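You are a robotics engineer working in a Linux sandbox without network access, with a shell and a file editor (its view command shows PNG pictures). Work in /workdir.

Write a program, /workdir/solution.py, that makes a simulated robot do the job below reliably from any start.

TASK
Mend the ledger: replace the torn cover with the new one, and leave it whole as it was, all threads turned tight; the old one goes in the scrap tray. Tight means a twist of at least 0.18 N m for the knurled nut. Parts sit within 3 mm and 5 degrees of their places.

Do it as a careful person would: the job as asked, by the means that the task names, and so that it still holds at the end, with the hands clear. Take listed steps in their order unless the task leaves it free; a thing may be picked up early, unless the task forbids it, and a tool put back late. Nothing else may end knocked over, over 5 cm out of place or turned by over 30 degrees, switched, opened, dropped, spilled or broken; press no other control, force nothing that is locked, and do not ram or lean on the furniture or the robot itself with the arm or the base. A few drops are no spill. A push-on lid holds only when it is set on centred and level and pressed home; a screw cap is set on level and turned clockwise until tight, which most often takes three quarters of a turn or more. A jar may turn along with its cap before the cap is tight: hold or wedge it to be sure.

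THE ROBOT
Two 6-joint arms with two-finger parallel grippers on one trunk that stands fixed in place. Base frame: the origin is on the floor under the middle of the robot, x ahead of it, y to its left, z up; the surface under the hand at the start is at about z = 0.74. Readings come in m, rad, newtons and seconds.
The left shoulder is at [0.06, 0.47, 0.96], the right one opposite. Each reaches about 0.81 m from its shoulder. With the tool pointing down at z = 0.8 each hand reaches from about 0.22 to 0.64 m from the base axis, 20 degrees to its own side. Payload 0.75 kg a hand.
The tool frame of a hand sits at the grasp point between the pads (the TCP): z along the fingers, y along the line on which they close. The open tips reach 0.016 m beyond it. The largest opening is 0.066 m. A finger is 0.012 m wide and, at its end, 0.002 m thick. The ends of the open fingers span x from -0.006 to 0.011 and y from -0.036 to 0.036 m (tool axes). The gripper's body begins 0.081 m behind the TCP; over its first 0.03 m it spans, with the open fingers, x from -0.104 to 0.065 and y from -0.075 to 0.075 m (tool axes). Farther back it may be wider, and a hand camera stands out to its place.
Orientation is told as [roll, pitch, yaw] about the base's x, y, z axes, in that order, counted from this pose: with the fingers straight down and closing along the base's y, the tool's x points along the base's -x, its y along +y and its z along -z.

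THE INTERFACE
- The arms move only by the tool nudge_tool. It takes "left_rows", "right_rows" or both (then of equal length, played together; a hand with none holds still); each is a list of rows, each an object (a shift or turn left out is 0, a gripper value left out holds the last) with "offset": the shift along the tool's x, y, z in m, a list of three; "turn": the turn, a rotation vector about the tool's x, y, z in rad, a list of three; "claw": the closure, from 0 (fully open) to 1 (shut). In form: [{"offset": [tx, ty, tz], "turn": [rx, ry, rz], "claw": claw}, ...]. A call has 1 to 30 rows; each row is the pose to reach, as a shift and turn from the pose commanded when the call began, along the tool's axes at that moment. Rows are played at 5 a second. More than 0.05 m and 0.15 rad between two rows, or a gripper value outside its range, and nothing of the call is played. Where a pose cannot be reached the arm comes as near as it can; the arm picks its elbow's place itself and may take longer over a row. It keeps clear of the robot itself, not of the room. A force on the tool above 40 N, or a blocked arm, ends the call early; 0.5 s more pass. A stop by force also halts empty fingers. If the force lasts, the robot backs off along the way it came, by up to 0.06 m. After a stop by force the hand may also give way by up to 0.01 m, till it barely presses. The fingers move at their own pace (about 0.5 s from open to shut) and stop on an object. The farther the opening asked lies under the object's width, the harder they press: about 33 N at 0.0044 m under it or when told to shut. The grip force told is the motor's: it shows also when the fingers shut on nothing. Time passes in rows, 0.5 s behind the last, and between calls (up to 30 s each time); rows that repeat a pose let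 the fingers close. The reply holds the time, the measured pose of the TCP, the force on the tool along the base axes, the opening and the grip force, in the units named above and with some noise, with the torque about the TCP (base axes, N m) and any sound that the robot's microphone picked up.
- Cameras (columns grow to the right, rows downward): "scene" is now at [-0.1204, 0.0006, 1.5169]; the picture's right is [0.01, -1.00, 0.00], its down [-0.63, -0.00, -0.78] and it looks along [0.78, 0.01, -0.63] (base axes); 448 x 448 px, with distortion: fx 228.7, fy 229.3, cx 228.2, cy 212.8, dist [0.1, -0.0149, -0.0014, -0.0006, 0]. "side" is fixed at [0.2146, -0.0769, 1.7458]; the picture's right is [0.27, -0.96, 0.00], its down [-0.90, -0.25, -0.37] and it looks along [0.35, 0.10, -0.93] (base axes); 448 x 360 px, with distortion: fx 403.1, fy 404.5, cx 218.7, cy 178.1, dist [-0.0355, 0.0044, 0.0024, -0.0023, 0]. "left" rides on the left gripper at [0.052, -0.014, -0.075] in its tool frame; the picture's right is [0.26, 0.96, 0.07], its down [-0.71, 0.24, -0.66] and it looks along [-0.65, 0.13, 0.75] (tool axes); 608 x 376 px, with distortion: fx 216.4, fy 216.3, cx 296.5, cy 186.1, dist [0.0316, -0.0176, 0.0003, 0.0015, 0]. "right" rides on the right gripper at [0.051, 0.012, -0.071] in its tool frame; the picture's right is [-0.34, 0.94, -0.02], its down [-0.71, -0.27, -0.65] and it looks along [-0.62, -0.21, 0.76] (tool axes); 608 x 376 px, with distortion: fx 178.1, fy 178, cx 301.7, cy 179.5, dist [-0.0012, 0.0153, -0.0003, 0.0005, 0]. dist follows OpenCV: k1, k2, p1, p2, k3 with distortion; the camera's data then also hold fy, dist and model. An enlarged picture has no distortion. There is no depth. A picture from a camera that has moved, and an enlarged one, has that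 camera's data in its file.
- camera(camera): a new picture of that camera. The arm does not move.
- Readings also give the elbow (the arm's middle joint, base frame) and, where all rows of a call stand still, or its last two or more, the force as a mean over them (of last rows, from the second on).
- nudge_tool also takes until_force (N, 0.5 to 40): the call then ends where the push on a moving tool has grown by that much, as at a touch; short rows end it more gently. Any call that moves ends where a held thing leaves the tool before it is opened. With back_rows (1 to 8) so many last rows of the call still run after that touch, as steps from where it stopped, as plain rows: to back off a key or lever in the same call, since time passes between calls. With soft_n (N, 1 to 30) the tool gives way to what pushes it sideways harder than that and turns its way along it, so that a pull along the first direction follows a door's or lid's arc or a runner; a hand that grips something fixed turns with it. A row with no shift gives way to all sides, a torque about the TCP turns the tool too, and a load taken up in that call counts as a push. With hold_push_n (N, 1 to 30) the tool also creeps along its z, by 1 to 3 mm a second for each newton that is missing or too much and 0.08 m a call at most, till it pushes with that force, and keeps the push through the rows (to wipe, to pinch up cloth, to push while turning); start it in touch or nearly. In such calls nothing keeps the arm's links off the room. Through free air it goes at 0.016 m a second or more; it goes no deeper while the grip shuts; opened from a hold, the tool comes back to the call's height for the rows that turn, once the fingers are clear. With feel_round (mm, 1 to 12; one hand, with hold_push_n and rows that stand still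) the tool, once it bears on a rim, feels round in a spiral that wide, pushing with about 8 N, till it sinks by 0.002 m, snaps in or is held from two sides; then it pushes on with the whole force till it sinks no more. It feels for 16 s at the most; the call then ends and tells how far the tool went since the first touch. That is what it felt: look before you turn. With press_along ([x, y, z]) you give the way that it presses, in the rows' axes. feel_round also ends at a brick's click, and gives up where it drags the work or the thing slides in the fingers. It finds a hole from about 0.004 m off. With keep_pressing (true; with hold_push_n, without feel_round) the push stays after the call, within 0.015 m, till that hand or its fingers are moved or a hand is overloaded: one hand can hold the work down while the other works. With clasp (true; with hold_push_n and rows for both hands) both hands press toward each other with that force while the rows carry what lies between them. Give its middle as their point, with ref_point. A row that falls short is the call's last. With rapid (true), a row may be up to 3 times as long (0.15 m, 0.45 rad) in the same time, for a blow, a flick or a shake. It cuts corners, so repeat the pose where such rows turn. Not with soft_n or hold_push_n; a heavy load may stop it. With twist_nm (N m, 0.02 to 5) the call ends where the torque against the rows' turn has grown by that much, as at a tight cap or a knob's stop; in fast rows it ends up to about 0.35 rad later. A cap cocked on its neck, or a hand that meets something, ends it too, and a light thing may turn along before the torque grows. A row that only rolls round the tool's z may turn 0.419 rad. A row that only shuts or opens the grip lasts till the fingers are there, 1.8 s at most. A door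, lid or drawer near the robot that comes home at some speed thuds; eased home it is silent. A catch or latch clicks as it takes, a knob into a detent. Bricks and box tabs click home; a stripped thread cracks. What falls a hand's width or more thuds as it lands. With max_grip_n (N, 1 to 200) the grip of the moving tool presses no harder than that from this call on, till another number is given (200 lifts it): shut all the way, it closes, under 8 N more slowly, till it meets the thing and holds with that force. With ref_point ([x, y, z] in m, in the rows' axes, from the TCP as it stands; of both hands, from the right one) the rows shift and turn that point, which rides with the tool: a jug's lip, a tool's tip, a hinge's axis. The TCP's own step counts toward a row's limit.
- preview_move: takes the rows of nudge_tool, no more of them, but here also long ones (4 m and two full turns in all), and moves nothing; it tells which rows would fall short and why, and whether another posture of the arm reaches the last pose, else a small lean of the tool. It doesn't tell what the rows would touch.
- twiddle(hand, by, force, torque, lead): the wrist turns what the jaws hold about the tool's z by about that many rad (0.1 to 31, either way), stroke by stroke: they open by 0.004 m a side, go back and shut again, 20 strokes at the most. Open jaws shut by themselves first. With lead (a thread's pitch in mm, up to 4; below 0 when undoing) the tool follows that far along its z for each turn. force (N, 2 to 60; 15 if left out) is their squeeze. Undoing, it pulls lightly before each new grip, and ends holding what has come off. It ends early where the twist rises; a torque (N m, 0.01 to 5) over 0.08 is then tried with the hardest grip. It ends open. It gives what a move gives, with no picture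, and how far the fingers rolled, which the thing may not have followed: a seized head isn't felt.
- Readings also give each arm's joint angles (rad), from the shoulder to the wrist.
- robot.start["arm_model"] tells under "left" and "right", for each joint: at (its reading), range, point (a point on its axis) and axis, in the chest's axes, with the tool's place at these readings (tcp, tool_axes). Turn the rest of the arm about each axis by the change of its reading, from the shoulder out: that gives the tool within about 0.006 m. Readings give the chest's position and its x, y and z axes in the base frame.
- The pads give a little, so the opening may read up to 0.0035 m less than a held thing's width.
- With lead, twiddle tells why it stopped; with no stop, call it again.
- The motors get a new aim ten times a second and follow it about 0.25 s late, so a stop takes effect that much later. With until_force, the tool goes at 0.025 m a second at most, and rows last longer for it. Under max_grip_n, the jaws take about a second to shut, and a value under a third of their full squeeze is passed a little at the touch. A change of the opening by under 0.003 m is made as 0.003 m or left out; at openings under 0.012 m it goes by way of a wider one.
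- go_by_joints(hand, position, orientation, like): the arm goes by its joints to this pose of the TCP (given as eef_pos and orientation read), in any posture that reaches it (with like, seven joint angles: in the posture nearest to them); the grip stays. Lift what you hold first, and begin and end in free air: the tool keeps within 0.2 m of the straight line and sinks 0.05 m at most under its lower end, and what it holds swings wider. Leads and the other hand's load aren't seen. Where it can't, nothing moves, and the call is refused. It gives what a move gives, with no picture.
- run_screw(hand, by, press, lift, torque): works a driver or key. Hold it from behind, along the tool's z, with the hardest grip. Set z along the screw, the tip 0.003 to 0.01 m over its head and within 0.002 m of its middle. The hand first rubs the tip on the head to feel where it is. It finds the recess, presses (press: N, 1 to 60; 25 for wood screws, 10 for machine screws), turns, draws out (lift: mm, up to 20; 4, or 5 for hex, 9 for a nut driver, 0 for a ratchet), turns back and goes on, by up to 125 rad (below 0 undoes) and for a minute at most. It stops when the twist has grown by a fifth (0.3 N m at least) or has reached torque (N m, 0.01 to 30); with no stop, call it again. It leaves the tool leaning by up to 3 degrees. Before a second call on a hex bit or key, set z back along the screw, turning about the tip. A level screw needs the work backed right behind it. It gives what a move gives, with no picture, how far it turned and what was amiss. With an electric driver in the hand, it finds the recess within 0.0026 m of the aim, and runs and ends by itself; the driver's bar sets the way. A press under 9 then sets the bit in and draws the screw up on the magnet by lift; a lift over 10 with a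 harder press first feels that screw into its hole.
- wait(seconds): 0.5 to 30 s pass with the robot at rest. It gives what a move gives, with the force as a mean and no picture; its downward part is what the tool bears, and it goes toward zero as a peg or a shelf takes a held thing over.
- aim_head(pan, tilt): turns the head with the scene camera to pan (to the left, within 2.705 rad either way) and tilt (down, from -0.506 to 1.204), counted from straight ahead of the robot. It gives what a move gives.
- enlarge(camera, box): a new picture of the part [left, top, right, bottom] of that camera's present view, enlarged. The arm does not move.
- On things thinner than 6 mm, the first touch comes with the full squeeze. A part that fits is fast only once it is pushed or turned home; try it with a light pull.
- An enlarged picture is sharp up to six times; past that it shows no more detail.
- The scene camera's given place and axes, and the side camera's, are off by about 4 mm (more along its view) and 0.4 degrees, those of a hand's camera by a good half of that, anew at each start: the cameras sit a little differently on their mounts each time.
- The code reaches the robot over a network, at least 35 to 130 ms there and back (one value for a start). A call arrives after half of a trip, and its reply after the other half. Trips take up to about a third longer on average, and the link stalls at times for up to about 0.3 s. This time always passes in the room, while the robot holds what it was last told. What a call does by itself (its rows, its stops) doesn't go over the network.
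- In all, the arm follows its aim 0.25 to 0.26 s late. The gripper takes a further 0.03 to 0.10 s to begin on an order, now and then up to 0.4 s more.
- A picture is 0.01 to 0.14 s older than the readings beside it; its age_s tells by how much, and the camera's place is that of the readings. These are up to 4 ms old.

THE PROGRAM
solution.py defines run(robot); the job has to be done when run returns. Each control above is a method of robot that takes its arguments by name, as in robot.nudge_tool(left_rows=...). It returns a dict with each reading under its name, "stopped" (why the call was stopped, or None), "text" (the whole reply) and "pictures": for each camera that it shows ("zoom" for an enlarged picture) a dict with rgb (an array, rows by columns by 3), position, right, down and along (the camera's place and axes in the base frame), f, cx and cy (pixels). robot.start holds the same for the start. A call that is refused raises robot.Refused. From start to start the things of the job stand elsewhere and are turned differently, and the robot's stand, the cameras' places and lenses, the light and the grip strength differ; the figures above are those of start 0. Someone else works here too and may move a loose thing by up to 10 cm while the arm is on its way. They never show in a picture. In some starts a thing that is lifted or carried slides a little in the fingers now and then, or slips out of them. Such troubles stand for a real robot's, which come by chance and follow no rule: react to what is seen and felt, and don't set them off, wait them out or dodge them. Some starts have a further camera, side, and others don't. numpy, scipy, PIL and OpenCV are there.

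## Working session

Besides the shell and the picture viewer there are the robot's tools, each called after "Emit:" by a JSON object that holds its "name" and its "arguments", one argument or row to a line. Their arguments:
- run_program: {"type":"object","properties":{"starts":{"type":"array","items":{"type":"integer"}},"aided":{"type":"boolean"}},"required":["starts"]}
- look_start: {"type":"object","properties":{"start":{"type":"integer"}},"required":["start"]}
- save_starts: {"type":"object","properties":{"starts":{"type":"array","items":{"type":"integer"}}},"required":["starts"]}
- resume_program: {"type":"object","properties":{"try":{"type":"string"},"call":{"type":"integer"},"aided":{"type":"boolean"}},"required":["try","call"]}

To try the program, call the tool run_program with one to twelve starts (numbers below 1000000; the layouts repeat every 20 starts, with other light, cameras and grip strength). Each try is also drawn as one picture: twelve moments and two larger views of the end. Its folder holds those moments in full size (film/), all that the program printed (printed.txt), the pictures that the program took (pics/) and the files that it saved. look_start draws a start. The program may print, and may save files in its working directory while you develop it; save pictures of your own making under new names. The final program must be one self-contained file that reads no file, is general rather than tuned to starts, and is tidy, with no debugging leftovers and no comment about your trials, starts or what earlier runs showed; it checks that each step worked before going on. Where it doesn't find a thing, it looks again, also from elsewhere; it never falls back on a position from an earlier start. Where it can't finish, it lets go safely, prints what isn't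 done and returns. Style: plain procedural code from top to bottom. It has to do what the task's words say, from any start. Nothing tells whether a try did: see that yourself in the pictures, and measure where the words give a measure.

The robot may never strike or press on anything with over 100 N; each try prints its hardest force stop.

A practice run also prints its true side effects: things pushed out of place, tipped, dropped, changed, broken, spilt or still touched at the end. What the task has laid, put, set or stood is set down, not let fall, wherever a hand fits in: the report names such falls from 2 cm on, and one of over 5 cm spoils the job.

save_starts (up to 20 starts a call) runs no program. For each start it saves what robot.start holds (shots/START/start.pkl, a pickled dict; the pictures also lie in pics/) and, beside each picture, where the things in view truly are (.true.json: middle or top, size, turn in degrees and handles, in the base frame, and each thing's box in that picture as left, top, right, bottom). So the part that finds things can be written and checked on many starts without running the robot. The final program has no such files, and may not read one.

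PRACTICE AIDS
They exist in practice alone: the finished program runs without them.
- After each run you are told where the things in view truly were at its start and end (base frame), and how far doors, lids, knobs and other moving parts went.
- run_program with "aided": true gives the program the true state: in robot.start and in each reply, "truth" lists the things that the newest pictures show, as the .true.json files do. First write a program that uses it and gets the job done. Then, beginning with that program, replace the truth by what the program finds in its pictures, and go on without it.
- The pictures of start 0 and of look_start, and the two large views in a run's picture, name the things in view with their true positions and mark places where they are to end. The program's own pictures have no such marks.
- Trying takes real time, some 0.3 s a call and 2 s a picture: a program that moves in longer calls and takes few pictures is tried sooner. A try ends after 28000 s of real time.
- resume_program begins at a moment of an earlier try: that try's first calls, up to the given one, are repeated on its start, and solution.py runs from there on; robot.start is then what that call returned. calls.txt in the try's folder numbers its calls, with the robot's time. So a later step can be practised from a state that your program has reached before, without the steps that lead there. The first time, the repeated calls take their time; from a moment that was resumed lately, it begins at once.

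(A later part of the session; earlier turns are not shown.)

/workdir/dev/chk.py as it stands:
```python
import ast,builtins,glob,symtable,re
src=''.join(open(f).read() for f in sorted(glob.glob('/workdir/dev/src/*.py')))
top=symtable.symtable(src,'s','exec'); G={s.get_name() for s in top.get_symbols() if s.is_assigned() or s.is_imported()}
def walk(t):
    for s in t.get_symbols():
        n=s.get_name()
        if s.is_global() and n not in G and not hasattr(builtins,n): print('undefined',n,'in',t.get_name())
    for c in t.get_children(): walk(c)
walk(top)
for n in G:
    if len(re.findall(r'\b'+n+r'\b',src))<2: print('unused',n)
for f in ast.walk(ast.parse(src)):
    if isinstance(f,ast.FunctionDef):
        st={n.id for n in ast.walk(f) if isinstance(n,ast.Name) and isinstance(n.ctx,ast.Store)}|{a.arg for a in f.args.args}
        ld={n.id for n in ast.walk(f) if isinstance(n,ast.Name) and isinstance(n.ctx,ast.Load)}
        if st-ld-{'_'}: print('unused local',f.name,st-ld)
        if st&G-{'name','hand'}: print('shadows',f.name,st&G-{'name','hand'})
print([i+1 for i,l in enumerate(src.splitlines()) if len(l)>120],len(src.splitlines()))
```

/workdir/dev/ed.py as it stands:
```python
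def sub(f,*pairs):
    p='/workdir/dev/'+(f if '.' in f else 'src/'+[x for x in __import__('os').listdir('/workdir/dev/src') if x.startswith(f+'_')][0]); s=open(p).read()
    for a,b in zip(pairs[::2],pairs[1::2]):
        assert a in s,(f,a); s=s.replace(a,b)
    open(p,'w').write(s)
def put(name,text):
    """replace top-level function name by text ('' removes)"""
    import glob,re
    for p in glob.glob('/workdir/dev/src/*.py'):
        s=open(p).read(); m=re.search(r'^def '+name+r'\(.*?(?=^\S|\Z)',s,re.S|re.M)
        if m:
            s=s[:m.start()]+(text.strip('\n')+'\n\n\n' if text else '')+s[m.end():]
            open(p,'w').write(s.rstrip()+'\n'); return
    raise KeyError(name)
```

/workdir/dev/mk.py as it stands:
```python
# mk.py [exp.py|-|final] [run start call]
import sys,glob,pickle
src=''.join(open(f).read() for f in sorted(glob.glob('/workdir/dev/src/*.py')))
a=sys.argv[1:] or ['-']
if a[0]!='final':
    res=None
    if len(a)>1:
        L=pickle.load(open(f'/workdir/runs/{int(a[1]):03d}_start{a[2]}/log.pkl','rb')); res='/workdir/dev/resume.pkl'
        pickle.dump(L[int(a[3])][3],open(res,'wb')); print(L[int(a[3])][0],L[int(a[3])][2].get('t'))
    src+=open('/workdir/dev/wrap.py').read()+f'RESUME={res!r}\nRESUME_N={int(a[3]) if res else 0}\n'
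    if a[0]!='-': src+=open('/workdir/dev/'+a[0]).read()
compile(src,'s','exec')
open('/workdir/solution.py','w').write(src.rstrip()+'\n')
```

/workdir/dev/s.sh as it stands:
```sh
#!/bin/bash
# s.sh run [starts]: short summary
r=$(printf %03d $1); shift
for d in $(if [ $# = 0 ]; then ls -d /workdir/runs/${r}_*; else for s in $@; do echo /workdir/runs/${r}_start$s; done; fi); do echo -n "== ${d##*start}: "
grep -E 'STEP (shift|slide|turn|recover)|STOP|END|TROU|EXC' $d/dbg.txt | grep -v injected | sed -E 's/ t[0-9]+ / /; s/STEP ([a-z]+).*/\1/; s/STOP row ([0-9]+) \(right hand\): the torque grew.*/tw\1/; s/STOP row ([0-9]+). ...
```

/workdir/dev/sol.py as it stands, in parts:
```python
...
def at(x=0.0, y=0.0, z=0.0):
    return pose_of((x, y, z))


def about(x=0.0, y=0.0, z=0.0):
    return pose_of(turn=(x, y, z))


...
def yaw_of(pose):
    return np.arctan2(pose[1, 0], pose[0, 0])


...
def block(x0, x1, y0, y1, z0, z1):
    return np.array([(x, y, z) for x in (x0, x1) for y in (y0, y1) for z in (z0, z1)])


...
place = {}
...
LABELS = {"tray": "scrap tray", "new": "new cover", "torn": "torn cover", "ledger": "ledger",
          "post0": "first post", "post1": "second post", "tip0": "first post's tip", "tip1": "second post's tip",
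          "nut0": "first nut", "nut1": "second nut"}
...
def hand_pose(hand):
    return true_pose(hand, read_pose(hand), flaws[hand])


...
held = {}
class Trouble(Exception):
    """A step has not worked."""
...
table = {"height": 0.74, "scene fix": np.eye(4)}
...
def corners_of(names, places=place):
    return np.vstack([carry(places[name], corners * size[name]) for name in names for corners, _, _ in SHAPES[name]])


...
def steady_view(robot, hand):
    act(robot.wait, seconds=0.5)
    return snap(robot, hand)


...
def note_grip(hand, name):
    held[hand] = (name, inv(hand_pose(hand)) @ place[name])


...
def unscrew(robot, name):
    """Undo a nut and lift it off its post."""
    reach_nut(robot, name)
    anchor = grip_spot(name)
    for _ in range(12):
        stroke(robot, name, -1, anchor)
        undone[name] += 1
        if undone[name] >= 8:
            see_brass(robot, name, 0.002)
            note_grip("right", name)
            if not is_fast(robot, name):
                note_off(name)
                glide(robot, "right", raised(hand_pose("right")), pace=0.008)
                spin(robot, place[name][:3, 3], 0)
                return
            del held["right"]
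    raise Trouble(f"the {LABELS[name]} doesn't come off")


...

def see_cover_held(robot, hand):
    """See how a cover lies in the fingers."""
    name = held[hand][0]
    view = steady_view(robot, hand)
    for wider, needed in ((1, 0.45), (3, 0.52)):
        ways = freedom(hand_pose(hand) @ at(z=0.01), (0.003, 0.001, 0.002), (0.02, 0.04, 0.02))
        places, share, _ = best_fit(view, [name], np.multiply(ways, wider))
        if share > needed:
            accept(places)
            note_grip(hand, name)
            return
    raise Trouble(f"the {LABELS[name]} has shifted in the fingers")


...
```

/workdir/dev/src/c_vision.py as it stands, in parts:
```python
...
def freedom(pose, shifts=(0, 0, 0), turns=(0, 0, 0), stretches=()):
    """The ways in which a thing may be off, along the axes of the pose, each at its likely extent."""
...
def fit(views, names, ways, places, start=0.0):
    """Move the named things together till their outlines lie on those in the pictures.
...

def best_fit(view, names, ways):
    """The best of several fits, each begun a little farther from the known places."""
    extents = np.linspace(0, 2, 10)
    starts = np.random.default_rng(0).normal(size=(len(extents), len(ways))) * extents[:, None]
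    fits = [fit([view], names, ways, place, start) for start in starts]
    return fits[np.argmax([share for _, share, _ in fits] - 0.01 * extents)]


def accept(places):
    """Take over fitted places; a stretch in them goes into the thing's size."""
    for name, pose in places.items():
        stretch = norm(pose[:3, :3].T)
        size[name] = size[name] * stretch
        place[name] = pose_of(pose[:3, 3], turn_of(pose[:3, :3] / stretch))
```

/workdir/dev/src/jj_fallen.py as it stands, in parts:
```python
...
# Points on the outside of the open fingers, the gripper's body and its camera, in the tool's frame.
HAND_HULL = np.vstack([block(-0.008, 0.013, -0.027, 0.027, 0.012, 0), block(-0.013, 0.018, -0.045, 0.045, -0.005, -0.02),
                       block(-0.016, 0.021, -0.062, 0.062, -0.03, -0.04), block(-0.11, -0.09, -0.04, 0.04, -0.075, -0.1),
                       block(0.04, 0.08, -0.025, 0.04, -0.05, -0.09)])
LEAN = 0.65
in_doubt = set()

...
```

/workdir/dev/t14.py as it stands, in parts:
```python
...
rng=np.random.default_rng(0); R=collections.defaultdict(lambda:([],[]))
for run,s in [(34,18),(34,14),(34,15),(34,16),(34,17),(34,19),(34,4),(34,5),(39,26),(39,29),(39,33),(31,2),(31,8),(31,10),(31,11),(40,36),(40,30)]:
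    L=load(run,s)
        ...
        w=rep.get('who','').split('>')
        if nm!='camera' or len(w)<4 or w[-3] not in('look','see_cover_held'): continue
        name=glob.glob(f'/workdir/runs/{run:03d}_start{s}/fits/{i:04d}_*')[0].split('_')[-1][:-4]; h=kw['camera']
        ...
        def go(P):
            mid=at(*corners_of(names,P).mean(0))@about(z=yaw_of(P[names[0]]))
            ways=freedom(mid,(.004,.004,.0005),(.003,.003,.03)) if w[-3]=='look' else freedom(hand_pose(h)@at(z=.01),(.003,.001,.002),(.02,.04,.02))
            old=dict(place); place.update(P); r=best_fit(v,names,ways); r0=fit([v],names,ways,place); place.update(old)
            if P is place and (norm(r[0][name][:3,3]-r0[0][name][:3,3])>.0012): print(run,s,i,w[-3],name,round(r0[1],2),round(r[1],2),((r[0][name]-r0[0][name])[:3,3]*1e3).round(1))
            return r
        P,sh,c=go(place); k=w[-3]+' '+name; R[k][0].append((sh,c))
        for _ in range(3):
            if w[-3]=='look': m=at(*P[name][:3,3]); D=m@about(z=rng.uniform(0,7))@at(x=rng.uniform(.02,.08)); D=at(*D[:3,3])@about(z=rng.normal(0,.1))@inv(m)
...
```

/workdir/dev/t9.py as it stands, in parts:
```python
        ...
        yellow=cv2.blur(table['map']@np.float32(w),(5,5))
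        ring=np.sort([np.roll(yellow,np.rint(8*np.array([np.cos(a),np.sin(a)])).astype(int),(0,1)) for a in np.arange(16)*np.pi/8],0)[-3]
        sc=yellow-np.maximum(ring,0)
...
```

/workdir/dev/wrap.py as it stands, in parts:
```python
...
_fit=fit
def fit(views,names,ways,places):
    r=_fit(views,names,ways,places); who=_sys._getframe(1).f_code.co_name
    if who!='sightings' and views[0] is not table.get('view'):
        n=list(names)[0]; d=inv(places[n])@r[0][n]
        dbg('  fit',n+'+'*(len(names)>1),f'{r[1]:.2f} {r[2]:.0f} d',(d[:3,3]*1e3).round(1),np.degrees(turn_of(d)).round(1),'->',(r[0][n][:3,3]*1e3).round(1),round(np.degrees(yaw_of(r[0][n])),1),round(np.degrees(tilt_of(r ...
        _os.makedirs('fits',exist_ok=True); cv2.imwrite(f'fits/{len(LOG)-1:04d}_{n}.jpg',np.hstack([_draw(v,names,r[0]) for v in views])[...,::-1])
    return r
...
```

```bash
cd /workdir/dev && python - <<'E'
from ed import *
put('best_fit','''
def best_fit(view, names, ways):
    """The best of several fits from different beginnings, and its share; one that needs more play counts less."""
    chance = np.random.default_rng(0)
    best = (place, 0.0)
    for wider, scatter in [(1, 0)] + [(1, 1)] * 7 + [(3, 0)] + [(3, 0.6)] * 5:
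        if best[1] < 0.75:
            start = chance.normal(0, scatter, len(ways))
            places, share, count = fit([view], names, np.multiply(ways, wider), place, start)
            best = max(best, (places, share * (count > 15) - 0.04 * (wider - 1)), key=lambda entry: entry[1])
    return best
''')
put('look','''
def look(robot, hand, names, rise=0.0005, lean=0.003, enough=0.47):
    """Check and correct the place of things in a new picture from the hand."""
    middle = at(*corners_of(names).mean(0)) @ about(z=yaw_of(place[names[0]]))
    places, share = best_fit(steady_view(robot, hand), names, freedom(middle, (0.004, 0.004, rise), (lean, lean, 0.03)))
    if share < enough:
        raise Trouble(f"the {LABELS[names[0]]} isn't where it was")
    accept(places)
''')
put('see_cover_held','''
def see_cover_held(robot, hand):
    """See how a cover lies in the fingers."""
    name, view = held[hand][0], steady_view(robot, hand)
    ways = freedom(hand_pose(hand) @ at(z=0.01), (0.003, 0.001, 0.002), (0.02, 0.04, 0.02))
    places, share = best_fit(view, [name], ways)
    if share < 0.47:
        raise Trouble(f"the {LABELS[name]} has shifted in the fingers")
    accept(places)
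    note_grip(hand, name)
''')
sub('t14.py',"round(r[1],2),((r[0][name]-r0[0][name])[:3,3]*1e3).round(1))\n            return r","round(r[1],2),((r[0][name]-r0[0][name])[:3,3]*1e3).round(1),flush=True)\n            return (*r,99)",'range(3)','range(int(name!="ledger" or i%4==0))',
 "(40,30)]:","(40,30)][int(sys.argv[1])::2]:")
E
export OMP_NUM_THREADS=1 OPENBLAS_NUM_THREADS=1; time ( python t14.py 0 > /tmp/a0 & python t14.py 1 > /tmp/a1; wait ); cat /tmp/a0 /tmp/a1
```

```text
34 18 302 look torn 0.28 0.32 [-7.7  5.4 -0.5]
34 4 316 look torn 0.62 0.76 [ 0.9 -0.8 -2.8]
39 33 404 look torn 0.71 0.73 [ 1.  -1.5 -1.7]
39 33 415 look tray 0.61 0.66 [-4.8 -2.7  0.2]
40 30 663 look torn 0.47 0.54 [ 1.3 -0.5 -2.3]
40 30 680 look torn 0.58 0.63 [-0.4  1.2  0.5]
40 30 694 see_cover_held torn 0.58 0.6 [-0.8 -1.4  0.8]
look new 19 true [0.72 0.77 0.78 0.78] 0.86 count 99.0 false [0.24 0.78 0.83 0.85]
look ledger 71 true [0.53 0.56 0.69 0.69] 0.83 count 99.0 false [0.38 0.42 0.42 0.42]
look torn 18 true [0.32 0.54 0.61 0.63] 0.72 count 99.0 false [0.41 0.52 0.56 0.58]
see_cover_held torn 45 true [0.6  0.65 0.68 0.69] 0.82 count 99.0 false [0.34 0.39 0.43 0.45]
look tray 9 true [0.66 0.67 0.71 0.75] 0.76 count 99.0 false [0.59 0.71 0.75 0.77]
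34 5 95 look ledger 0.73 0.74 [-0.7  0.6  1.6]
34 5 361 look torn 0.48 0.52 [-1.  -0.3  1.2]
34 5 389 look torn 0.57 0.73 [ 5.2  1.4 -5.2]
31 2 316 look torn 0.29 0.41 [ 13.3 -12.1  -9.3]
31 2 341 see_cover_held torn 0.62 0.64 [ 0.8  0.5 -1.4]
40 36 498 look torn 0.42 0.46 [-1.7 -5.7  2. ]
40 36 510 see_cover_held torn 0.48 0.81 [-2.   1.8 -6.2]
40 36 515 look torn 0.47 0.49 [-0.2  2.4 -0. ]
40 36 523 see_cover_held torn 0.35 0.58 [-1.1  2.4 -5.4]
40 36 533 see_cover_held torn 0.35 0.54 [  1.7   4.8 -12.2]
40 36 543 see_cover_held torn 0.45 0.56 [-0.5  1.5 -0.2]
look ledger 66 true [0.41 0.48 0.54 0.55] 0.78 count 99.0 false [0.29 0.52 0.58 0.61]
look new 18 true [0.51 0.55 0.55 0.59] 0.75 count 99.0 false [0.34 0.71 0.74 0.75]
look torn 18 true [0.41 0.46 0.49 0.52] 0.72 count 99.0 false [0.5  0.59 0.69 0.73]
see_cover_held torn 44 true [0.54 0.56 0.58 0.61] 0.8 count 99.0 false [0.39 0.46 0.47 0.47]
look tray 8 true [0.6  0.73 0.77 0.85] 0.86 count 99.0 false [0.2  0.46 0.51 0.53]Traceback (most recent call last):
  File "/workdir/dev/t14.py", line 24, in <module>
    t=np.array(t); print(k,len(t),'true',np.sort(t[:,0])[:4].round(2),np.median(t[:,0]).round(2),'count',t[:,1].min().round(),'false',np.percentile(f,(50,90,97,100)).round(2))
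                                                                                                                                      ~~~~~~~~~~~~~^^^^^^^^^^^^^^^^^^
    return _quantile_unchecked(
        a, q, axis, out, overwrite_input, method, keepdims, weights)
    return _ureduce(a,
                    func=_quantile_ureduce_func,
    ...<5 lines>...
                    overwrite_input=overwrite_input,
                    method=method)
    r = func(a, **kwargs)
    result = _quantile(arr,
                       quantiles=q,
    ...<2 lines>...
                       out=out,
                       weights=wgt)
    slices_having_nans = np.isnan(arr[-1, ...])
                                  ~~~^^^^^^^^^
IndexError: index -1 is out of bounds for axis 0 with size 0
Traceback (most recent call last):
  File "/workdir/dev/t14.py", line 24, in <module>
    t=np.array(t); print(k,len(t),'true',np.sort(t[:,0])[:4].round(2),np.median(t[:,0]).round(2),'count',t[:,1].min().round(),'false',np.percentile(f,(50,90,97,100)).round(2))
                                                                                                                                      ~~~~~~~~~~~~~^^^^^^^^^^^^^^^^^^
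IndexError: index -1 is out of bounds for axis 0 with size 0

real	2m48.563s
user	5m1.920s
sys	0m3.230s
```

```bash
cd /workdir/dev && python - <<'E'
from ed import *
sub('src/jj_fallen.py','''HAND_HULL = np.vstack([block(-0.008, 0.013, -0.027, 0.027, 0.012, 0), block(-0.013, 0.018, -0.045, 0.045, -0.005, -0.02),
                       block(-0.016, 0.021, -0.062, 0.062, -0.03, -0.04), block(-0.11, -0.09, -0.04, 0.04, -0.075, -0.1),
''','''HAND_HULL = np.vstack([block(-0.008, 0.013, -0.027, 0.027, 0.012, 0),
                       block(-0.013, 0.018, -0.045, 0.045, -0.005, -0.02),
                       block(-0.016, 0.021, -0.062, 0.062, -0.03, -0.04),
                       block(-0.11, -0.09, -0.04, 0.04, -0.075, -0.1),
''')
sub('l','range(12)','range(16)')
E
python chk.py; python mk.py -
```

```text
unused run
[] 1862
```

Emit:
{"name": "run_program", "arguments": {
  "starts": [41,42,44,45,46,47,48,49,50,51],
  "aided": true
}}

```text
start 41: the program ran to its end; ended at 102 s after 100 calls; force stops 0; side effects: none; picture: runs/041_start41/film.png
truly, at the start (base frame, m): back board middle [0.448, -0.148, 0.781], turned -113.0 degrees; page section middle [0.448, -0.15, 0.76], turned -113.0 degrees; page section middle [0.448, -0.15, 0.77], turned -113.0 degrees; page section middle [0.448, -0.149, 0.779], turned -113.0 degrees; new cover middle [0.499, -0.337, 0.757], turned -84.0 degrees; knurled nut middle [0.361, -0.184, 0.812], turned -163.0 degrees; knurled nut middle [0.483, -0.236, 0.813], turned 130.0 degrees; torn cover middle [0.448, -0.148, 0.793], turned -113.0 degrees; scrap tray top [0.491, 0.244, 0.752], turned -102.0 degrees; scrap tray middle [0.491, 0.244, 0.766], turned -102.0 degrees; partition middle [0.477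, -0.712, 0.831], turned -96.0 degrees
truly, at the end (base frame, m): back board middle [0.448, -0.148, 0.781], turned -113.0 degrees; page section middle [0.448, -0.15, 0.76], turned -113.0 degrees; page section middle [0.448, -0.15, 0.77], turned -113.0 degrees; page section middle [0.448, -0.149, 0.779], turned -113.0 degrees; new cover middle [0.499, -0.337, 0.757], turned -84.0 degrees; knurled nut middle [0.361, -0.184, 0.812], turned -163.0 degrees; knurled nut middle [0.483, -0.236, 0.813], turned 130.0 degrees; torn cover middle [0.448, -0.148, 0.793], turned -113.0 degrees; scrap tray top [0.491, 0.244, 0.752], turned -102.0 degrees; guide card middle [0.426, 0.557, 0.798], turned -96.0 degrees; partition middle [0.477, -0.712, 0.831], turned -96.0 degrees; partition middle [0.523, -0.718, 0.831], turned -96.0 degrees; guide card middle [0.43, 0.591, 0.798], turned -96.0 degrees; guide card middle [0.433, 0.624, 0.798], turned -96.0 degrees; guide card middle [0.437, 0.657, 0.798], turned -96.0 degrees; guide card middle [0.441, 0.69, 0.798], turned -96.0 degrees
TypeError('fit() takes 4 positional arguments but 5 were given')

start 42: the program ran to its end; ended at 101 s after 95 calls; force stops 0; side effects: none; picture: runs/041_start42/film.png
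truly, at the start (base frame, m): back board middle [0.519, -0.246, 0.779], turned -79.0 degrees; page section middle [0.519, -0.248, 0.759], turned -79.0 degrees; page section middle [0.519, -0.248, 0.769], turned -79.0 degrees; new cover middle [0.616, -0.31, 0.755], turned -102.0 degrees; knurled nut middle [0.469, -0.321, 0.806], turned -79.0 degrees; knurled nut middle [0.593, -0.297, 0.807], turned 30.0 degrees; torn cover middle [0.519, -0.246, 0.79], turned -79.0 degrees; scrap tray top [0.484, 0.165, 0.751], turned -66.0 degrees; scrap tray middle [0.484, 0.165, 0.765], turned -66.0 degrees
truly, at the end (base frame, m): back board middle [0.519, -0.246, 0.779], turned -79.0 degrees; page section middle [0.519, -0.248, 0.759], turned -79.0 degrees; page section middle [0.519, -0.248, 0.769], turned -79.0 degrees; page section middle [0.519, -0.248, 0.778], turned -79.0 degrees; new cover middle [0.616, -0.31, 0.755], turned -102.0 degrees; knurled nut middle [0.469, -0.321, 0.806], turned -79.0 degrees; knurled nut middle [0.593, -0.297, 0.807], turned 30.0 degrees; torn cover middle [0.519, -0.246, 0.79], turned -79.0 degrees; scrap tray top [0.484, 0.165, 0.751], turned -66.0 degrees; partition middle [0.626, -0.646, 0.831], turned -89.0 degrees; partition middle [0.673, -0.645, 0.831], turned -89.0 degrees; guide card middle [0.405, 0.602, 0.796], turned -89.0 degrees; guide card middle [0.404, 0.636, 0.796], turned -89.0 degrees; guide card middle [0.403, 0.669, 0.796], turned -89.0 degrees; guide card middle [0.403, 0.702, 0.796], turned -89.0 degrees; partition stand middle [0.651, -0.713, 0.759], turned -89.0 degrees
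TypeError('fit() takes 4 positional arguments but 5 were given')

start 44: the program ran to its end; ended at 106 s after 100 calls; force stops 0; side effects: none; picture: runs/041_start44/film.png
truly, at the start (base frame, m): back board middle [0.414, -0.066, 0.775], turned -82.0 degrees; page section middle [0.415, -0.067, 0.756], turned -82.0 degrees; page section middle [0.415, -0.067, 0.765], turned -82.0 degrees; new cover middle [0.452, -0.14, 0.751], turned -73.0 degrees; knurled nut middle [0.362, -0.135, 0.803], turned -74.0 degrees; knurled nut middle [0.483, -0.119, 0.803], turned -148.0 degrees; torn cover middle [0.414, -0.066, 0.786], turned -82.0 degrees; scrap tray top [0.434, 0.426, 0.748], turned -62.0 degrees; scrap tray middle [0.434, 0.426, 0.762], turned -62.0 degrees
truly, at the end (base frame, m): back board middle [0.414, -0.066, 0.775], turned -82.0 degrees; page section middle [0.415, -0.067, 0.756], turned -82.0 degrees; page section middle [0.415, -0.067, 0.765], turned -82.0 degrees; page section middle [0.415, -0.067, 0.773], turned -82.0 degrees; new cover middle [0.452, -0.14, 0.751], turned -73.0 degrees; knurled nut middle [0.362, -0.135, 0.803], turned -74.0 degrees; knurled nut middle [0.483, -0.119, 0.803], turned -148.0 degrees; torn cover middle [0.414, -0.066, 0.786], turned -82.0 degrees; scrap tray top [0.434, 0.426, 0.748], turned -62.0 degrees; guide card middle [0.32, 0.692, 0.795], turned -84.0 degrees; guide card middle [0.316, 0.726, 0.795], turned -84.0 degrees; scrap tray middle [0.434, 0.426, 0.762], turned -62.0 degrees; guide card middle [0.313, 0.761, 0.795], turned -84.0 degrees; partition middle [0.638, -0.53, 0.827], turned -84.0 degrees; guide card middle [0.309, 0.795, 0.795], turned -84.0 degrees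; partition middle [0.684, -0.526, 0.827], turned -84.0 degrees
TypeError('fit() takes 4 positional arguments but 5 were given')

start 45: the program ran to its end; ended at 95 s after 95 calls; force stops 0; side effects: none; picture: runs/041_start45/film.png
truly, at the start (base frame, m): back board middle [0.462, -0.11, 0.765], turned -84.0 degrees; page section middle [0.462, -0.111, 0.744], turned -84.0 degrees; page section middle [0.462, -0.111, 0.754], turned -84.0 degrees; page section middle [0.462, -0.111, 0.763], turned -84.0 degrees; new cover middle [0.495, -0.151, 0.74], turned -89.0 degrees; knurled nut middle [0.405, -0.181, 0.794], turned 179.0 degrees; knurled nut middle [0.533, -0.168, 0.792], turned -84.0 degrees; torn cover middle [0.462, -0.11, 0.776], turned -84.0 degrees; scrap tray top [0.462, 0.22, 0.736], turned -72.0 degrees; scrap tray middle [0.462, 0.22, 0.75], turned -72.0 degrees; partition middle [0.673, -0.598, 0.813], turned -84.0 degrees; partition middle [0.718, -0.594, 0.813], turned -84.0 degrees
truly, at the end (base frame, m): back board middle [0.462, -0.11, 0.765], turned -84.0 degrees; page section middle [0.462, -0.111, 0.744], turned -84.0 degrees; page section middle [0.462, -0.111, 0.754], turned -84.0 degrees; page section middle [0.462, -0.111, 0.763], turned -84.0 degrees; new cover middle [0.495, -0.151, 0.74], turned -89.0 degrees; knurled nut middle [0.405, -0.181, 0.794], turned 179.0 degrees; knurled nut middle [0.533, -0.168, 0.792], turned -84.0 degrees; torn cover middle [0.462, -0.11, 0.776], turned -84.0 degrees; scrap tray top [0.462, 0.22, 0.736], turned -72.0 degrees; guide card middle [0.355, 0.624, 0.786], turned -84.0 degrees; guide card middle [0.352, 0.661, 0.786], turned -84.0 degrees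; guide card middle [0.348, 0.698, 0.786], turned -84.0 degrees; guide card middle [0.344, 0.735, 0.786], turned -84.0 degrees; guide card middle [0.341, 0.772, 0.786], turned -84.0 degrees; guide stand middle [0.344, 0.736, 0.745], turned -84.0 degrees; guide card middle [0.337, 0.808, 0.786], turned -84.0 degrees
TypeError('fit() takes 4 positional arguments but 5 were given')

start 46: the program ran to its end; ended at 100 s after 95 calls; force stops 0; side effects: none; picture: runs/041_start46/film.png
truly, at the start (base frame, m): back board middle [0.437, -0.03, 0.778], turned -74.0 degrees; page section middle [0.438, -0.032, 0.758], turned -74.0 degrees; page section middle [0.438, -0.032, 0.767], turned -74.0 degrees; new cover middle [0.434, -0.175, 0.755], turned -75.0 degrees; knurled nut middle [0.395, -0.107, 0.807], turned -34.0 degrees; knurled nut middle [0.514, -0.073, 0.806], turned 74.0 degrees; torn cover middle [0.437, -0.03, 0.789], turned -74.0 degrees; scrap tray top [0.567, 0.321, 0.751], turned -100.0 degrees; scrap tray middle [0.567, 0.321, 0.764], turned -100.0 degrees
truly, at the end (base frame, m): back board middle [0.437, -0.03, 0.778], turned -74.0 degrees; page section middle [0.438, -0.032, 0.758], turned -74.0 degrees; page section middle [0.438, -0.032, 0.767], turned -74.0 degrees; page section middle [0.438, -0.031, 0.776], turned -74.0 degrees; new cover middle [0.434, -0.175, 0.755], turned -75.0 degrees; knurled nut middle [0.395, -0.107, 0.807], turned -34.0 degrees; knurled nut middle [0.514, -0.073, 0.806], turned 74.0 degrees; torn cover middle [0.437, -0.03, 0.789], turned -74.0 degrees; scrap tray top [0.567, 0.321, 0.751], turned -100.0 degrees; guide card middle [0.445, 0.643, 0.804], turned -95.0 degrees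; leaflet middle [0.756, -0.077, 0.871], turned -106.0 degrees; guide card middle [0.448, 0.682, 0.804], turned -95.0 degrees; guide card middle [0.451, 0.721, 0.804], turned -95.0 degrees; partition middle [0.527, -0.61, 0.829], turned -95.0 degrees; guide card middle [0.455, 0.759, 0.804], turned -95.0 degrees; partition middle [0.572, -0.615, 0.829], turned -95.0 degrees
TypeError('fit() takes 4 positional arguments but 5 were given')

start 47: the program ran to its end; ended at 102 s after 104 calls; force stops 0; side effects: none; picture: runs/041_start47/film.png
truly, at the start (base frame, m): back board middle [0.436, -0.129, 0.759], turned -78.0 degrees; page section middle [0.437, -0.131, 0.739], turned -78.0 degrees; page section middle [0.437, -0.131, 0.748], turned -78.0 degrees; page section middle [0.437, -0.131, 0.757], turned -78.0 degrees; new cover middle [0.456, -0.306, 0.738], turned -81.0 degrees; knurled nut middle [0.387, -0.206, 0.787], turned -146.0 degrees; knurled nut middle [0.512, -0.179, 0.786], turned 20.0 degrees; torn cover middle [0.436, -0.129, 0.77], turned -78.0 degrees; scrap tray top [0.489, 0.216, 0.734], turned -89.0 degrees; scrap tray middle [0.489, 0.216, 0.746], turned -89.0 degrees; leaflet middle [0.782, -0.236, 0.863], turned -91.0 degrees
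truly, at the end (base frame, m): back board middle [0.436, -0.129, 0.759], turned -78.0 degrees; page section middle [0.437, -0.131, 0.739], turned -78.0 degrees; page section middle [0.437, -0.131, 0.748], turned -78.0 degrees; page section middle [0.437, -0.131, 0.757], turned -78.0 degrees; new cover middle [0.456, -0.306, 0.738], turned -81.0 degrees; knurled nut middle [0.387, -0.206, 0.787], turned -146.0 degrees; knurled nut middle [0.512, -0.179, 0.786], turned 20.0 degrees; torn cover middle [0.436, -0.129, 0.77], turned -78.0 degrees; scrap tray top [0.489, 0.216, 0.734], turned -89.0 degrees; guide card middle [0.419, 0.542, 0.786], turned -93.0 degrees; guide card middle [0.416, 0.504, 0.786], turned -93.0 degrees; guide card middle [0.414, 0.466, 0.786], turned -93.0 degrees; guide card middle [0.421, 0.579, 0.786], turned -93.0 degrees; guide card middle [0.423, 0.617, 0.786], turned -93.0 degrees; guide card middle [0.426, 0.655, 0.786], turned -93.0 degrees; guide stand middle [0.421, 0.579, 0.744], turned -93.0 degrees
TypeError('fit() takes 4 positional arguments but 5 were given')

start 48: the program ran to its end; ended at 98 s after 95 calls; force stops 0; side effects: none; picture: runs/041_start48/film.png
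truly, at the start (base frame, m): back board middle [0.427, -0.06, 0.763], turned -82.0 degrees; page section middle [0.428, -0.062, 0.743], turned -82.0 degrees; page section middle [0.428, -0.062, 0.752], turned -82.0 degrees; page section middle [0.428, -0.061, 0.761], turned -82.0 degrees; new cover middle [0.532, -0.136, 0.739], turned -73.0 degrees; knurled nut middle [0.372, -0.134, 0.793], turned -82.0 degrees; knurled nut middle [0.502, -0.115, 0.794], turned 54.0 degrees; torn cover middle [0.427, -0.059, 0.775], turned -82.0 degrees; scrap tray top [0.417, 0.276, 0.734], turned -77.0 degrees; scrap tray middle [0.417, 0.276, 0.746], turned -77.0 degrees; partition middle [0.573, -0.565, 0.812], turned -87.0 degrees; partition middle [0.618, -0.561, 0.812], turned -87.0 degrees
truly, at the end (base frame, m): back board middle [0.427, -0.06, 0.763], turned -82.0 degrees; page section middle [0.428, -0.062, 0.743], turned -82.0 degrees; page section middle [0.428, -0.062, 0.752], turned -82.0 degrees; page section middle [0.428, -0.061, 0.761], turned -82.0 degrees; new cover middle [0.532, -0.136, 0.739], turned -73.0 degrees; knurled nut middle [0.372, -0.134, 0.793], turned -82.0 degrees; knurled nut middle [0.502, -0.115, 0.794], turned 54.0 degrees; torn cover middle [0.427, -0.059, 0.775], turned -82.0 degrees; scrap tray top [0.417, 0.276, 0.734], turned -77.0 degrees; guide card middle [0.306, 0.67, 0.783], turned -87.0 degrees; guide card middle [0.303, 0.706, 0.783], turned -87.0 degrees; guide card middle [0.301, 0.742, 0.783], turned -87.0 degrees; leaflet middle [0.796, 0.063, 0.868], turned -89.0 degrees; partition middle [0.573, -0.565, 0.812], turned -87.0 degrees; partition middle [0.618, -0.561, 0.812], turned -87.0 degrees; guide card middle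 [0.299, 0.777, 0.783], turned -87.0 degrees
TypeError('fit() takes 4 positional arguments but 5 were given')

start 49: the program ran to its end; ended at 111 s after 112 calls; force stops 0; side effects: none; picture: runs/041_start49/film.png
truly, at the start (base frame, m): back board middle [0.47, -0.127, 0.763], turned -96.0 degrees; page section middle [0.47, -0.128, 0.744], turned -96.0 degrees; page section middle [0.47, -0.128, 0.753], turned -96.0 degrees; page section middle [0.47, -0.128, 0.761], turned -96.0 degrees; new cover middle [0.444, -0.33, 0.743], turned -79.0 degrees; knurled nut middle [0.403, -0.183, 0.789], turned -96.0 degrees; knurled nut middle [0.525, -0.195, 0.789], turned -96.0 degrees; torn cover middle [0.47, -0.127, 0.774], turned -96.0 degrees; scrap tray top [0.535, 0.224, 0.739], turned -70.0 degrees; scrap tray middle [0.535, 0.224, 0.752], turned -70.0 degrees
truly, at the end (base frame, m): back board middle [0.47, -0.127, 0.763], turned -96.0 degrees; page section middle [0.47, -0.128, 0.744], turned -96.0 degrees; page section middle [0.47, -0.128, 0.753], turned -96.0 degrees; page section middle [0.47, -0.128, 0.761], turned -96.0 degrees; new cover middle [0.444, -0.33, 0.743], turned -79.0 degrees; knurled nut middle [0.403, -0.183, 0.789], turned -96.0 degrees; knurled nut middle [0.525, -0.195, 0.789], turned -96.0 degrees; torn cover middle [0.47, -0.127, 0.774], turned -96.0 degrees; scrap tray top [0.535, 0.224, 0.739], turned -70.0 degrees; guide card middle [0.412, 0.599, 0.793], turned -89.0 degrees; guide card middle [0.412, 0.638, 0.793], turned -89.0 degrees; guide card middle [0.411, 0.677, 0.793], turned -89.0 degrees; guide card middle [0.41, 0.716, 0.793], turned -89.0 degrees; guide card middle [0.41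, 0.755, 0.793], turned -89.0 degrees; guide stand middle [0.41, 0.716, 0.749], turned -89.0 degrees; guide card middle [0.409, 0.794, 0.793], turned -89.0 degrees
TypeError('fit() takes 4 positional arguments but 5 were given')

start 50: the program ran to its end; ended at 109 s after 96 calls; force stops 0; side effects: none; picture: runs/041_start50/film.png
truly, at the start (base frame, m): back board middle [0.497, -0.111, 0.767], turned -98.0 degrees; page section middle [0.497, -0.112, 0.748], turned -98.0 degrees; page section middle [0.497, -0.112, 0.757], turned -98.0 degrees; page section middle [0.497, -0.112, 0.765], turned -98.0 degrees; new cover middle [0.476, -0.186, 0.744], turned -111.0 degrees; knurled nut middle [0.429, -0.163, 0.793], turned 135.0 degrees; knurled nut middle [0.548, -0.179, 0.794], turned 121.0 degrees; torn cover middle [0.497, -0.111, 0.777], turned -98.0 degrees; scrap tray top [0.547, 0.135, 0.74], turned 172.0 degrees; scrap tray middle [0.547, 0.135, 0.755], turned 172.0 degrees
truly, at the end (base frame, m): back board middle [0.497, -0.111, 0.767], turned -98.0 degrees; page section middle [0.497, -0.112, 0.748], turned -98.0 degrees; page section middle [0.497, -0.112, 0.757], turned -98.0 degrees; page section middle [0.497, -0.112, 0.765], turned -98.0 degrees; new cover middle [0.476, -0.186, 0.744], turned -111.0 degrees; knurled nut middle [0.429, -0.163, 0.793], turned 135.0 degrees; knurled nut middle [0.548, -0.179, 0.794], turned 121.0 degrees; torn cover middle [0.497, -0.111, 0.777], turned -98.0 degrees; scrap tray top [0.547, 0.135, 0.74], turned 172.0 degrees; guide card middle [0.357, 0.678, 0.79], turned -87.0 degrees; partition middle [0.619, -0.55, 0.82], turned -87.0 degrees; guide card middle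 [0.355, 0.715, 0.79], turned -87.0 degrees; partition middle [0.666, -0.547, 0.82], turned -87.0 degrees; guide card middle [0.352, 0.751, 0.79], turned -87.0 degrees; guide card middle [0.35, 0.788, 0.79], turned -87.0 degrees; grooved shelf middle [0.464, -0.637, 0.755], turned -87.0 degrees
TypeError('fit() takes 4 positional arguments but 5 were given')

start 51: the program ran to its end; ended at 105 s after 95 calls; force stops 0; side effects: none; picture: runs/041_start51/film.png
truly, at the start (base frame, m): back board middle [0.452, 0.029, 0.775], turned -85.0 degrees; page section middle [0.452, 0.027, 0.754], turned -85.0 degrees; page section middle [0.452, 0.027, 0.764], turned -85.0 degrees; page section middle [0.452, 0.027, 0.773], turned -85.0 degrees; new cover middle [0.461, -0.142, 0.754], turned -85.0 degrees; knurled nut middle [0.392, -0.043, 0.805], turned 179.0 degrees; knurled nut middle [0.523, -0.032, 0.803], turned -85.0 degrees; torn cover middle [0.452, 0.029, 0.787], turned -85.0 degrees; scrap tray top [0.553, 0.345, 0.75], turned -81.0 degrees; scrap tray middle [0.553, 0.345, 0.764], turned -81.0 degrees; guide card middle [0.407, 0.589, 0.795], turned -94.0 degrees
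truly, at the end (base frame, m): back board middle [0.452, 0.029, 0.775], turned -85.0 degrees; page section middle [0.452, 0.027, 0.754], turned -85.0 degrees; page section middle [0.452, 0.027, 0.764], turned -85.0 degrees; page section middle [0.452, 0.027, 0.773], turned -85.0 degrees; new cover middle [0.461, -0.142, 0.754], turned -85.0 degrees; knurled nut middle [0.392, -0.043, 0.805], turned 179.0 degrees; knurled nut middle [0.523, -0.032, 0.803], turned -85.0 degrees; torn cover middle [0.452, 0.029, 0.787], turned -85.0 degrees; scrap tray top [0.553, 0.345, 0.75], turned -81.0 degrees; guide card middle [0.407, 0.589, 0.795], turned -94.0 degrees; guide card middle [0.409, 0.622, 0.795], turned -94.0 degrees; guide card middle [0.412, 0.656, 0.795], turned -94.0 degrees; guide card middle [0.414, 0.69, 0.795], turned -94.0 degrees; leaflet middle [0.808, -0.133, 0.881], turned -89.0 degrees; guide card middle [0.417, 0.724, 0.795], turned -94.0 degrees; guide stand middle [0.414, 0.691, 0.758], turned -94.0 degrees
TypeError('fit() takes 4 positional arguments but 5 were given')
```

```bash
cd /workdir/dev && python - <<'E'
from ed import *
sub('wrap.py','''def fit(views,names,ways,places):
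    r=_fit(views,names,ways,places); who=_sys._getframe(1).f_code.co_name
    if who!='sightings' and views[0] is not table.get('view'):
''','''def fit(views,names,ways,places,start=0.0):
    r=_fit(views,names,ways,places,start); who=_sys._getframe(1).f_code.co_name
    if who not in('sightings','best_fit') and views[0] is not table.get('view'): _rep(views,names,places,r)
    return r
_bf=best_fit
def best_fit(view,names,ways):
    r=_bf(view,names,ways); _rep([view],names,place,(*r,99)); return r
def _rep(views,names,places,r):
    if True:
''')
E
python mk.py -
```

```text
(no output)
```

Emit:
{"name": "run_program", "arguments": {
  "starts": [41,42],
  "aided": true
}}

```text
start 41: the program ran to its end; ended at 1247 s after 915 calls; force stops 0; side effects: none; picture: runs/042_start41/film.png
truly, at the start (base frame, m): back board middle [0.448, -0.148, 0.781], turned -113.0 degrees; page section middle [0.448, -0.15, 0.76], turned -113.0 degrees; page section middle [0.448, -0.15, 0.77], turned -113.0 degrees; page section middle [0.448, -0.149, 0.779], turned -113.0 degrees; new cover middle [0.499, -0.337, 0.757], turned -84.0 degrees; knurled nut middle [0.361, -0.184, 0.812], turned -163.0 degrees; knurled nut middle [0.483, -0.236, 0.813], turned 130.0 degrees; torn cover middle [0.448, -0.148, 0.793], turned -113.0 degrees; scrap tray top [0.491, 0.244, 0.752], turned -102.0 degrees; scrap tray middle [0.491, 0.244, 0.766], turned -102.0 degrees; partition middle [0.477, -0.712, 0.831], turned -96.0 degrees
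truly, at the end (base frame, m): back board middle [0.434, -0.157, 0.779], turned -115.0 degrees; page section middle [0.433, -0.158, 0.758], turned -115.0 degrees; page section middle [0.434, -0.158, 0.767], turned -115.0 degrees; page section middle [0.433, -0.158, 0.777], turned -115.0 degrees; new cover middle [0.434, -0.157, 0.79], turned -115.0 degrees; knurled nut middle [0.345, -0.189, 0.807], turned 142.0 degrees; knurled nut middle [0.465, -0.246, 0.807], turned 89.0 degrees; torn cover middle [0.491, 0.237, 0.761], turned 78.0 degrees; scrap tray top [0.491, 0.244, 0.752], turned -102.0 degrees; guide card middle [0.426, 0.557, 0.798], turned -96.0 degrees; guide card middle [0.43, 0.591, 0.798], turned -96.0 degrees; guide card middle [0.433, 0.624, 0.798], turned -96.0 degrees; guide card middle [0.437, 0.657, 0.798], turned -96.0 degrees; guide card middle [0.441, 0.69, 0.798], turned -96.0 degrees; partition middle [0.477, -0.712, 0.831], turned -96.0 degrees; guide stand middle [0.437, 0.658, 0.761], turned -96.0 degrees

start 42: the program ran to its end; ended at 1204 s after 868 calls; force stops 0; side effects: none; picture: runs/042_start42/film.png
truly, at the start (base frame, m): back board middle [0.519, -0.246, 0.779], turned -79.0 degrees; page section middle [0.519, -0.248, 0.759], turned -79.0 degrees; page section middle [0.519, -0.248, 0.769], turned -79.0 degrees; new cover middle [0.616, -0.31, 0.755], turned -102.0 degrees; knurled nut middle [0.469, -0.321, 0.806], turned -79.0 degrees; knurled nut middle [0.593, -0.297, 0.807], turned 30.0 degrees; torn cover middle [0.519, -0.246, 0.79], turned -79.0 degrees; scrap tray top [0.484, 0.165, 0.751], turned -66.0 degrees; scrap tray middle [0.484, 0.165, 0.765], turned -66.0 degrees
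truly, at the end (base frame, m): back board middle [0.52, -0.249, 0.775], turned -80.0 degrees; page section middle [0.52, -0.25, 0.755], turned -80.0 degrees; page section middle [0.519, -0.25, 0.764], turned -80.0 degrees; page section middle [0.52, -0.25, 0.774], turned -80.0 degrees; new cover middle [0.521, -0.248, 0.786], turned -80.0 degrees; knurled nut middle [0.47, -0.323, 0.802], turned -101.0 degrees; knurled nut middle [0.594, -0.301, 0.802], turned 16.0 degrees; torn cover middle [0.488, 0.152, 0.759], turned 114.0 degrees; scrap tray top [0.484, 0.165, 0.751], turned -66.0 degrees; guide card middle [0.405, 0.602, 0.796], turned -89.0 degrees; guide card middle [0.404, 0.636, 0.796], turned -89.0 degrees; guide card middle [0.403, 0.669, 0.796], turned -89.0 degrees; guide card middle [0.403, 0.702, 0.796], turned -89.0 degrees; guide card middle [0.402, 0.736, 0.796], turned -89.0 degrees; guide stand middle [0.403, 0.704, 0.759], turned -89.0 degrees; grooved shelf middle [0.45, -0.675, 0.767], turned -102.0 degrees
```

```bash
cd /workdir/dev && ./s.sh 42; cat vt.py | head -30; python vt.py 42
```

```text
== 41: 95 slide|915 END real 1399 cpu 71|
== 42: 90 slide|115 shift|611 T:pick_nut>reach_nut>see_brass|626 recover|842 shift|868 END real 1229 cpu 60|
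from lib import *
r=int(sys.argv[1]); import glob
for s in sys.argv[2:] or [d.split('start')[1] for d in sorted(glob.glob(f'/workdir/runs/{r:03d}_*'))]:
    L=load(r,int(s)); seq=[]; n=0
    for i,(nm,kw,rep,_) in enumerate(L):
        who=rep.get('who','')
        if who.endswith('tighten>twist_after'): seq.append((rep['right_joint angles'][6],rep['right_moment'][2],rep['right_gripper_width']*1e3,rep['right_grasp_force']))
        elif who.endswith('put_nut_on>stroke>spin'): n+=(rep['right_joint angles'][6]+2.85)/5.7
        elif seq and 'tighten' not in who:
            a=np.array(seq); d=np.diff(a[:,0]); print(s,i,f'fast {n:.1f} slow {d[(d>0)&(a[1:,3]>5)].sum()/5.7:.2f} drag {np.median(a[:,1]):.2f} grip {a[-1,3]:.0f} w {a[-8:,2].min():.1f}-{a[-8:,2].max():.1f}',' '.join(f"{'+' if dd>.1 else ''}{m*100:.0f}" for m,dd in zip(a[-14:,1],np.r_[0,d][-14:]))); seq=[]; n=0
41 657 fast 4.0 slow 3.35 drag 0.15 grip 33 w 27.4-27.8 +9 +8 +6 +15 +13 +23 30 24 26 25 32 35 44 38
41 901 fast 4.0 slow 3.38 drag 0.14 grip 33 w 27.4-27.8 +16 +15 +14 +6 +11 +9 +13 +9 +13 +14 +21 +15 +40 52
42 593 fast 4.0 slow 2.09 drag 0.14 grip 33 w 25.7-25.7 19 18 +25 18 26 22 33 22 33 27 39 41 36 52
42 829 fast 4.0 slow 2.09 drag 0.12 grip 33 w 25.7-25.7 9 3 8 9 11 14 7 11 +17 +9 +16 +30 36 43
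```

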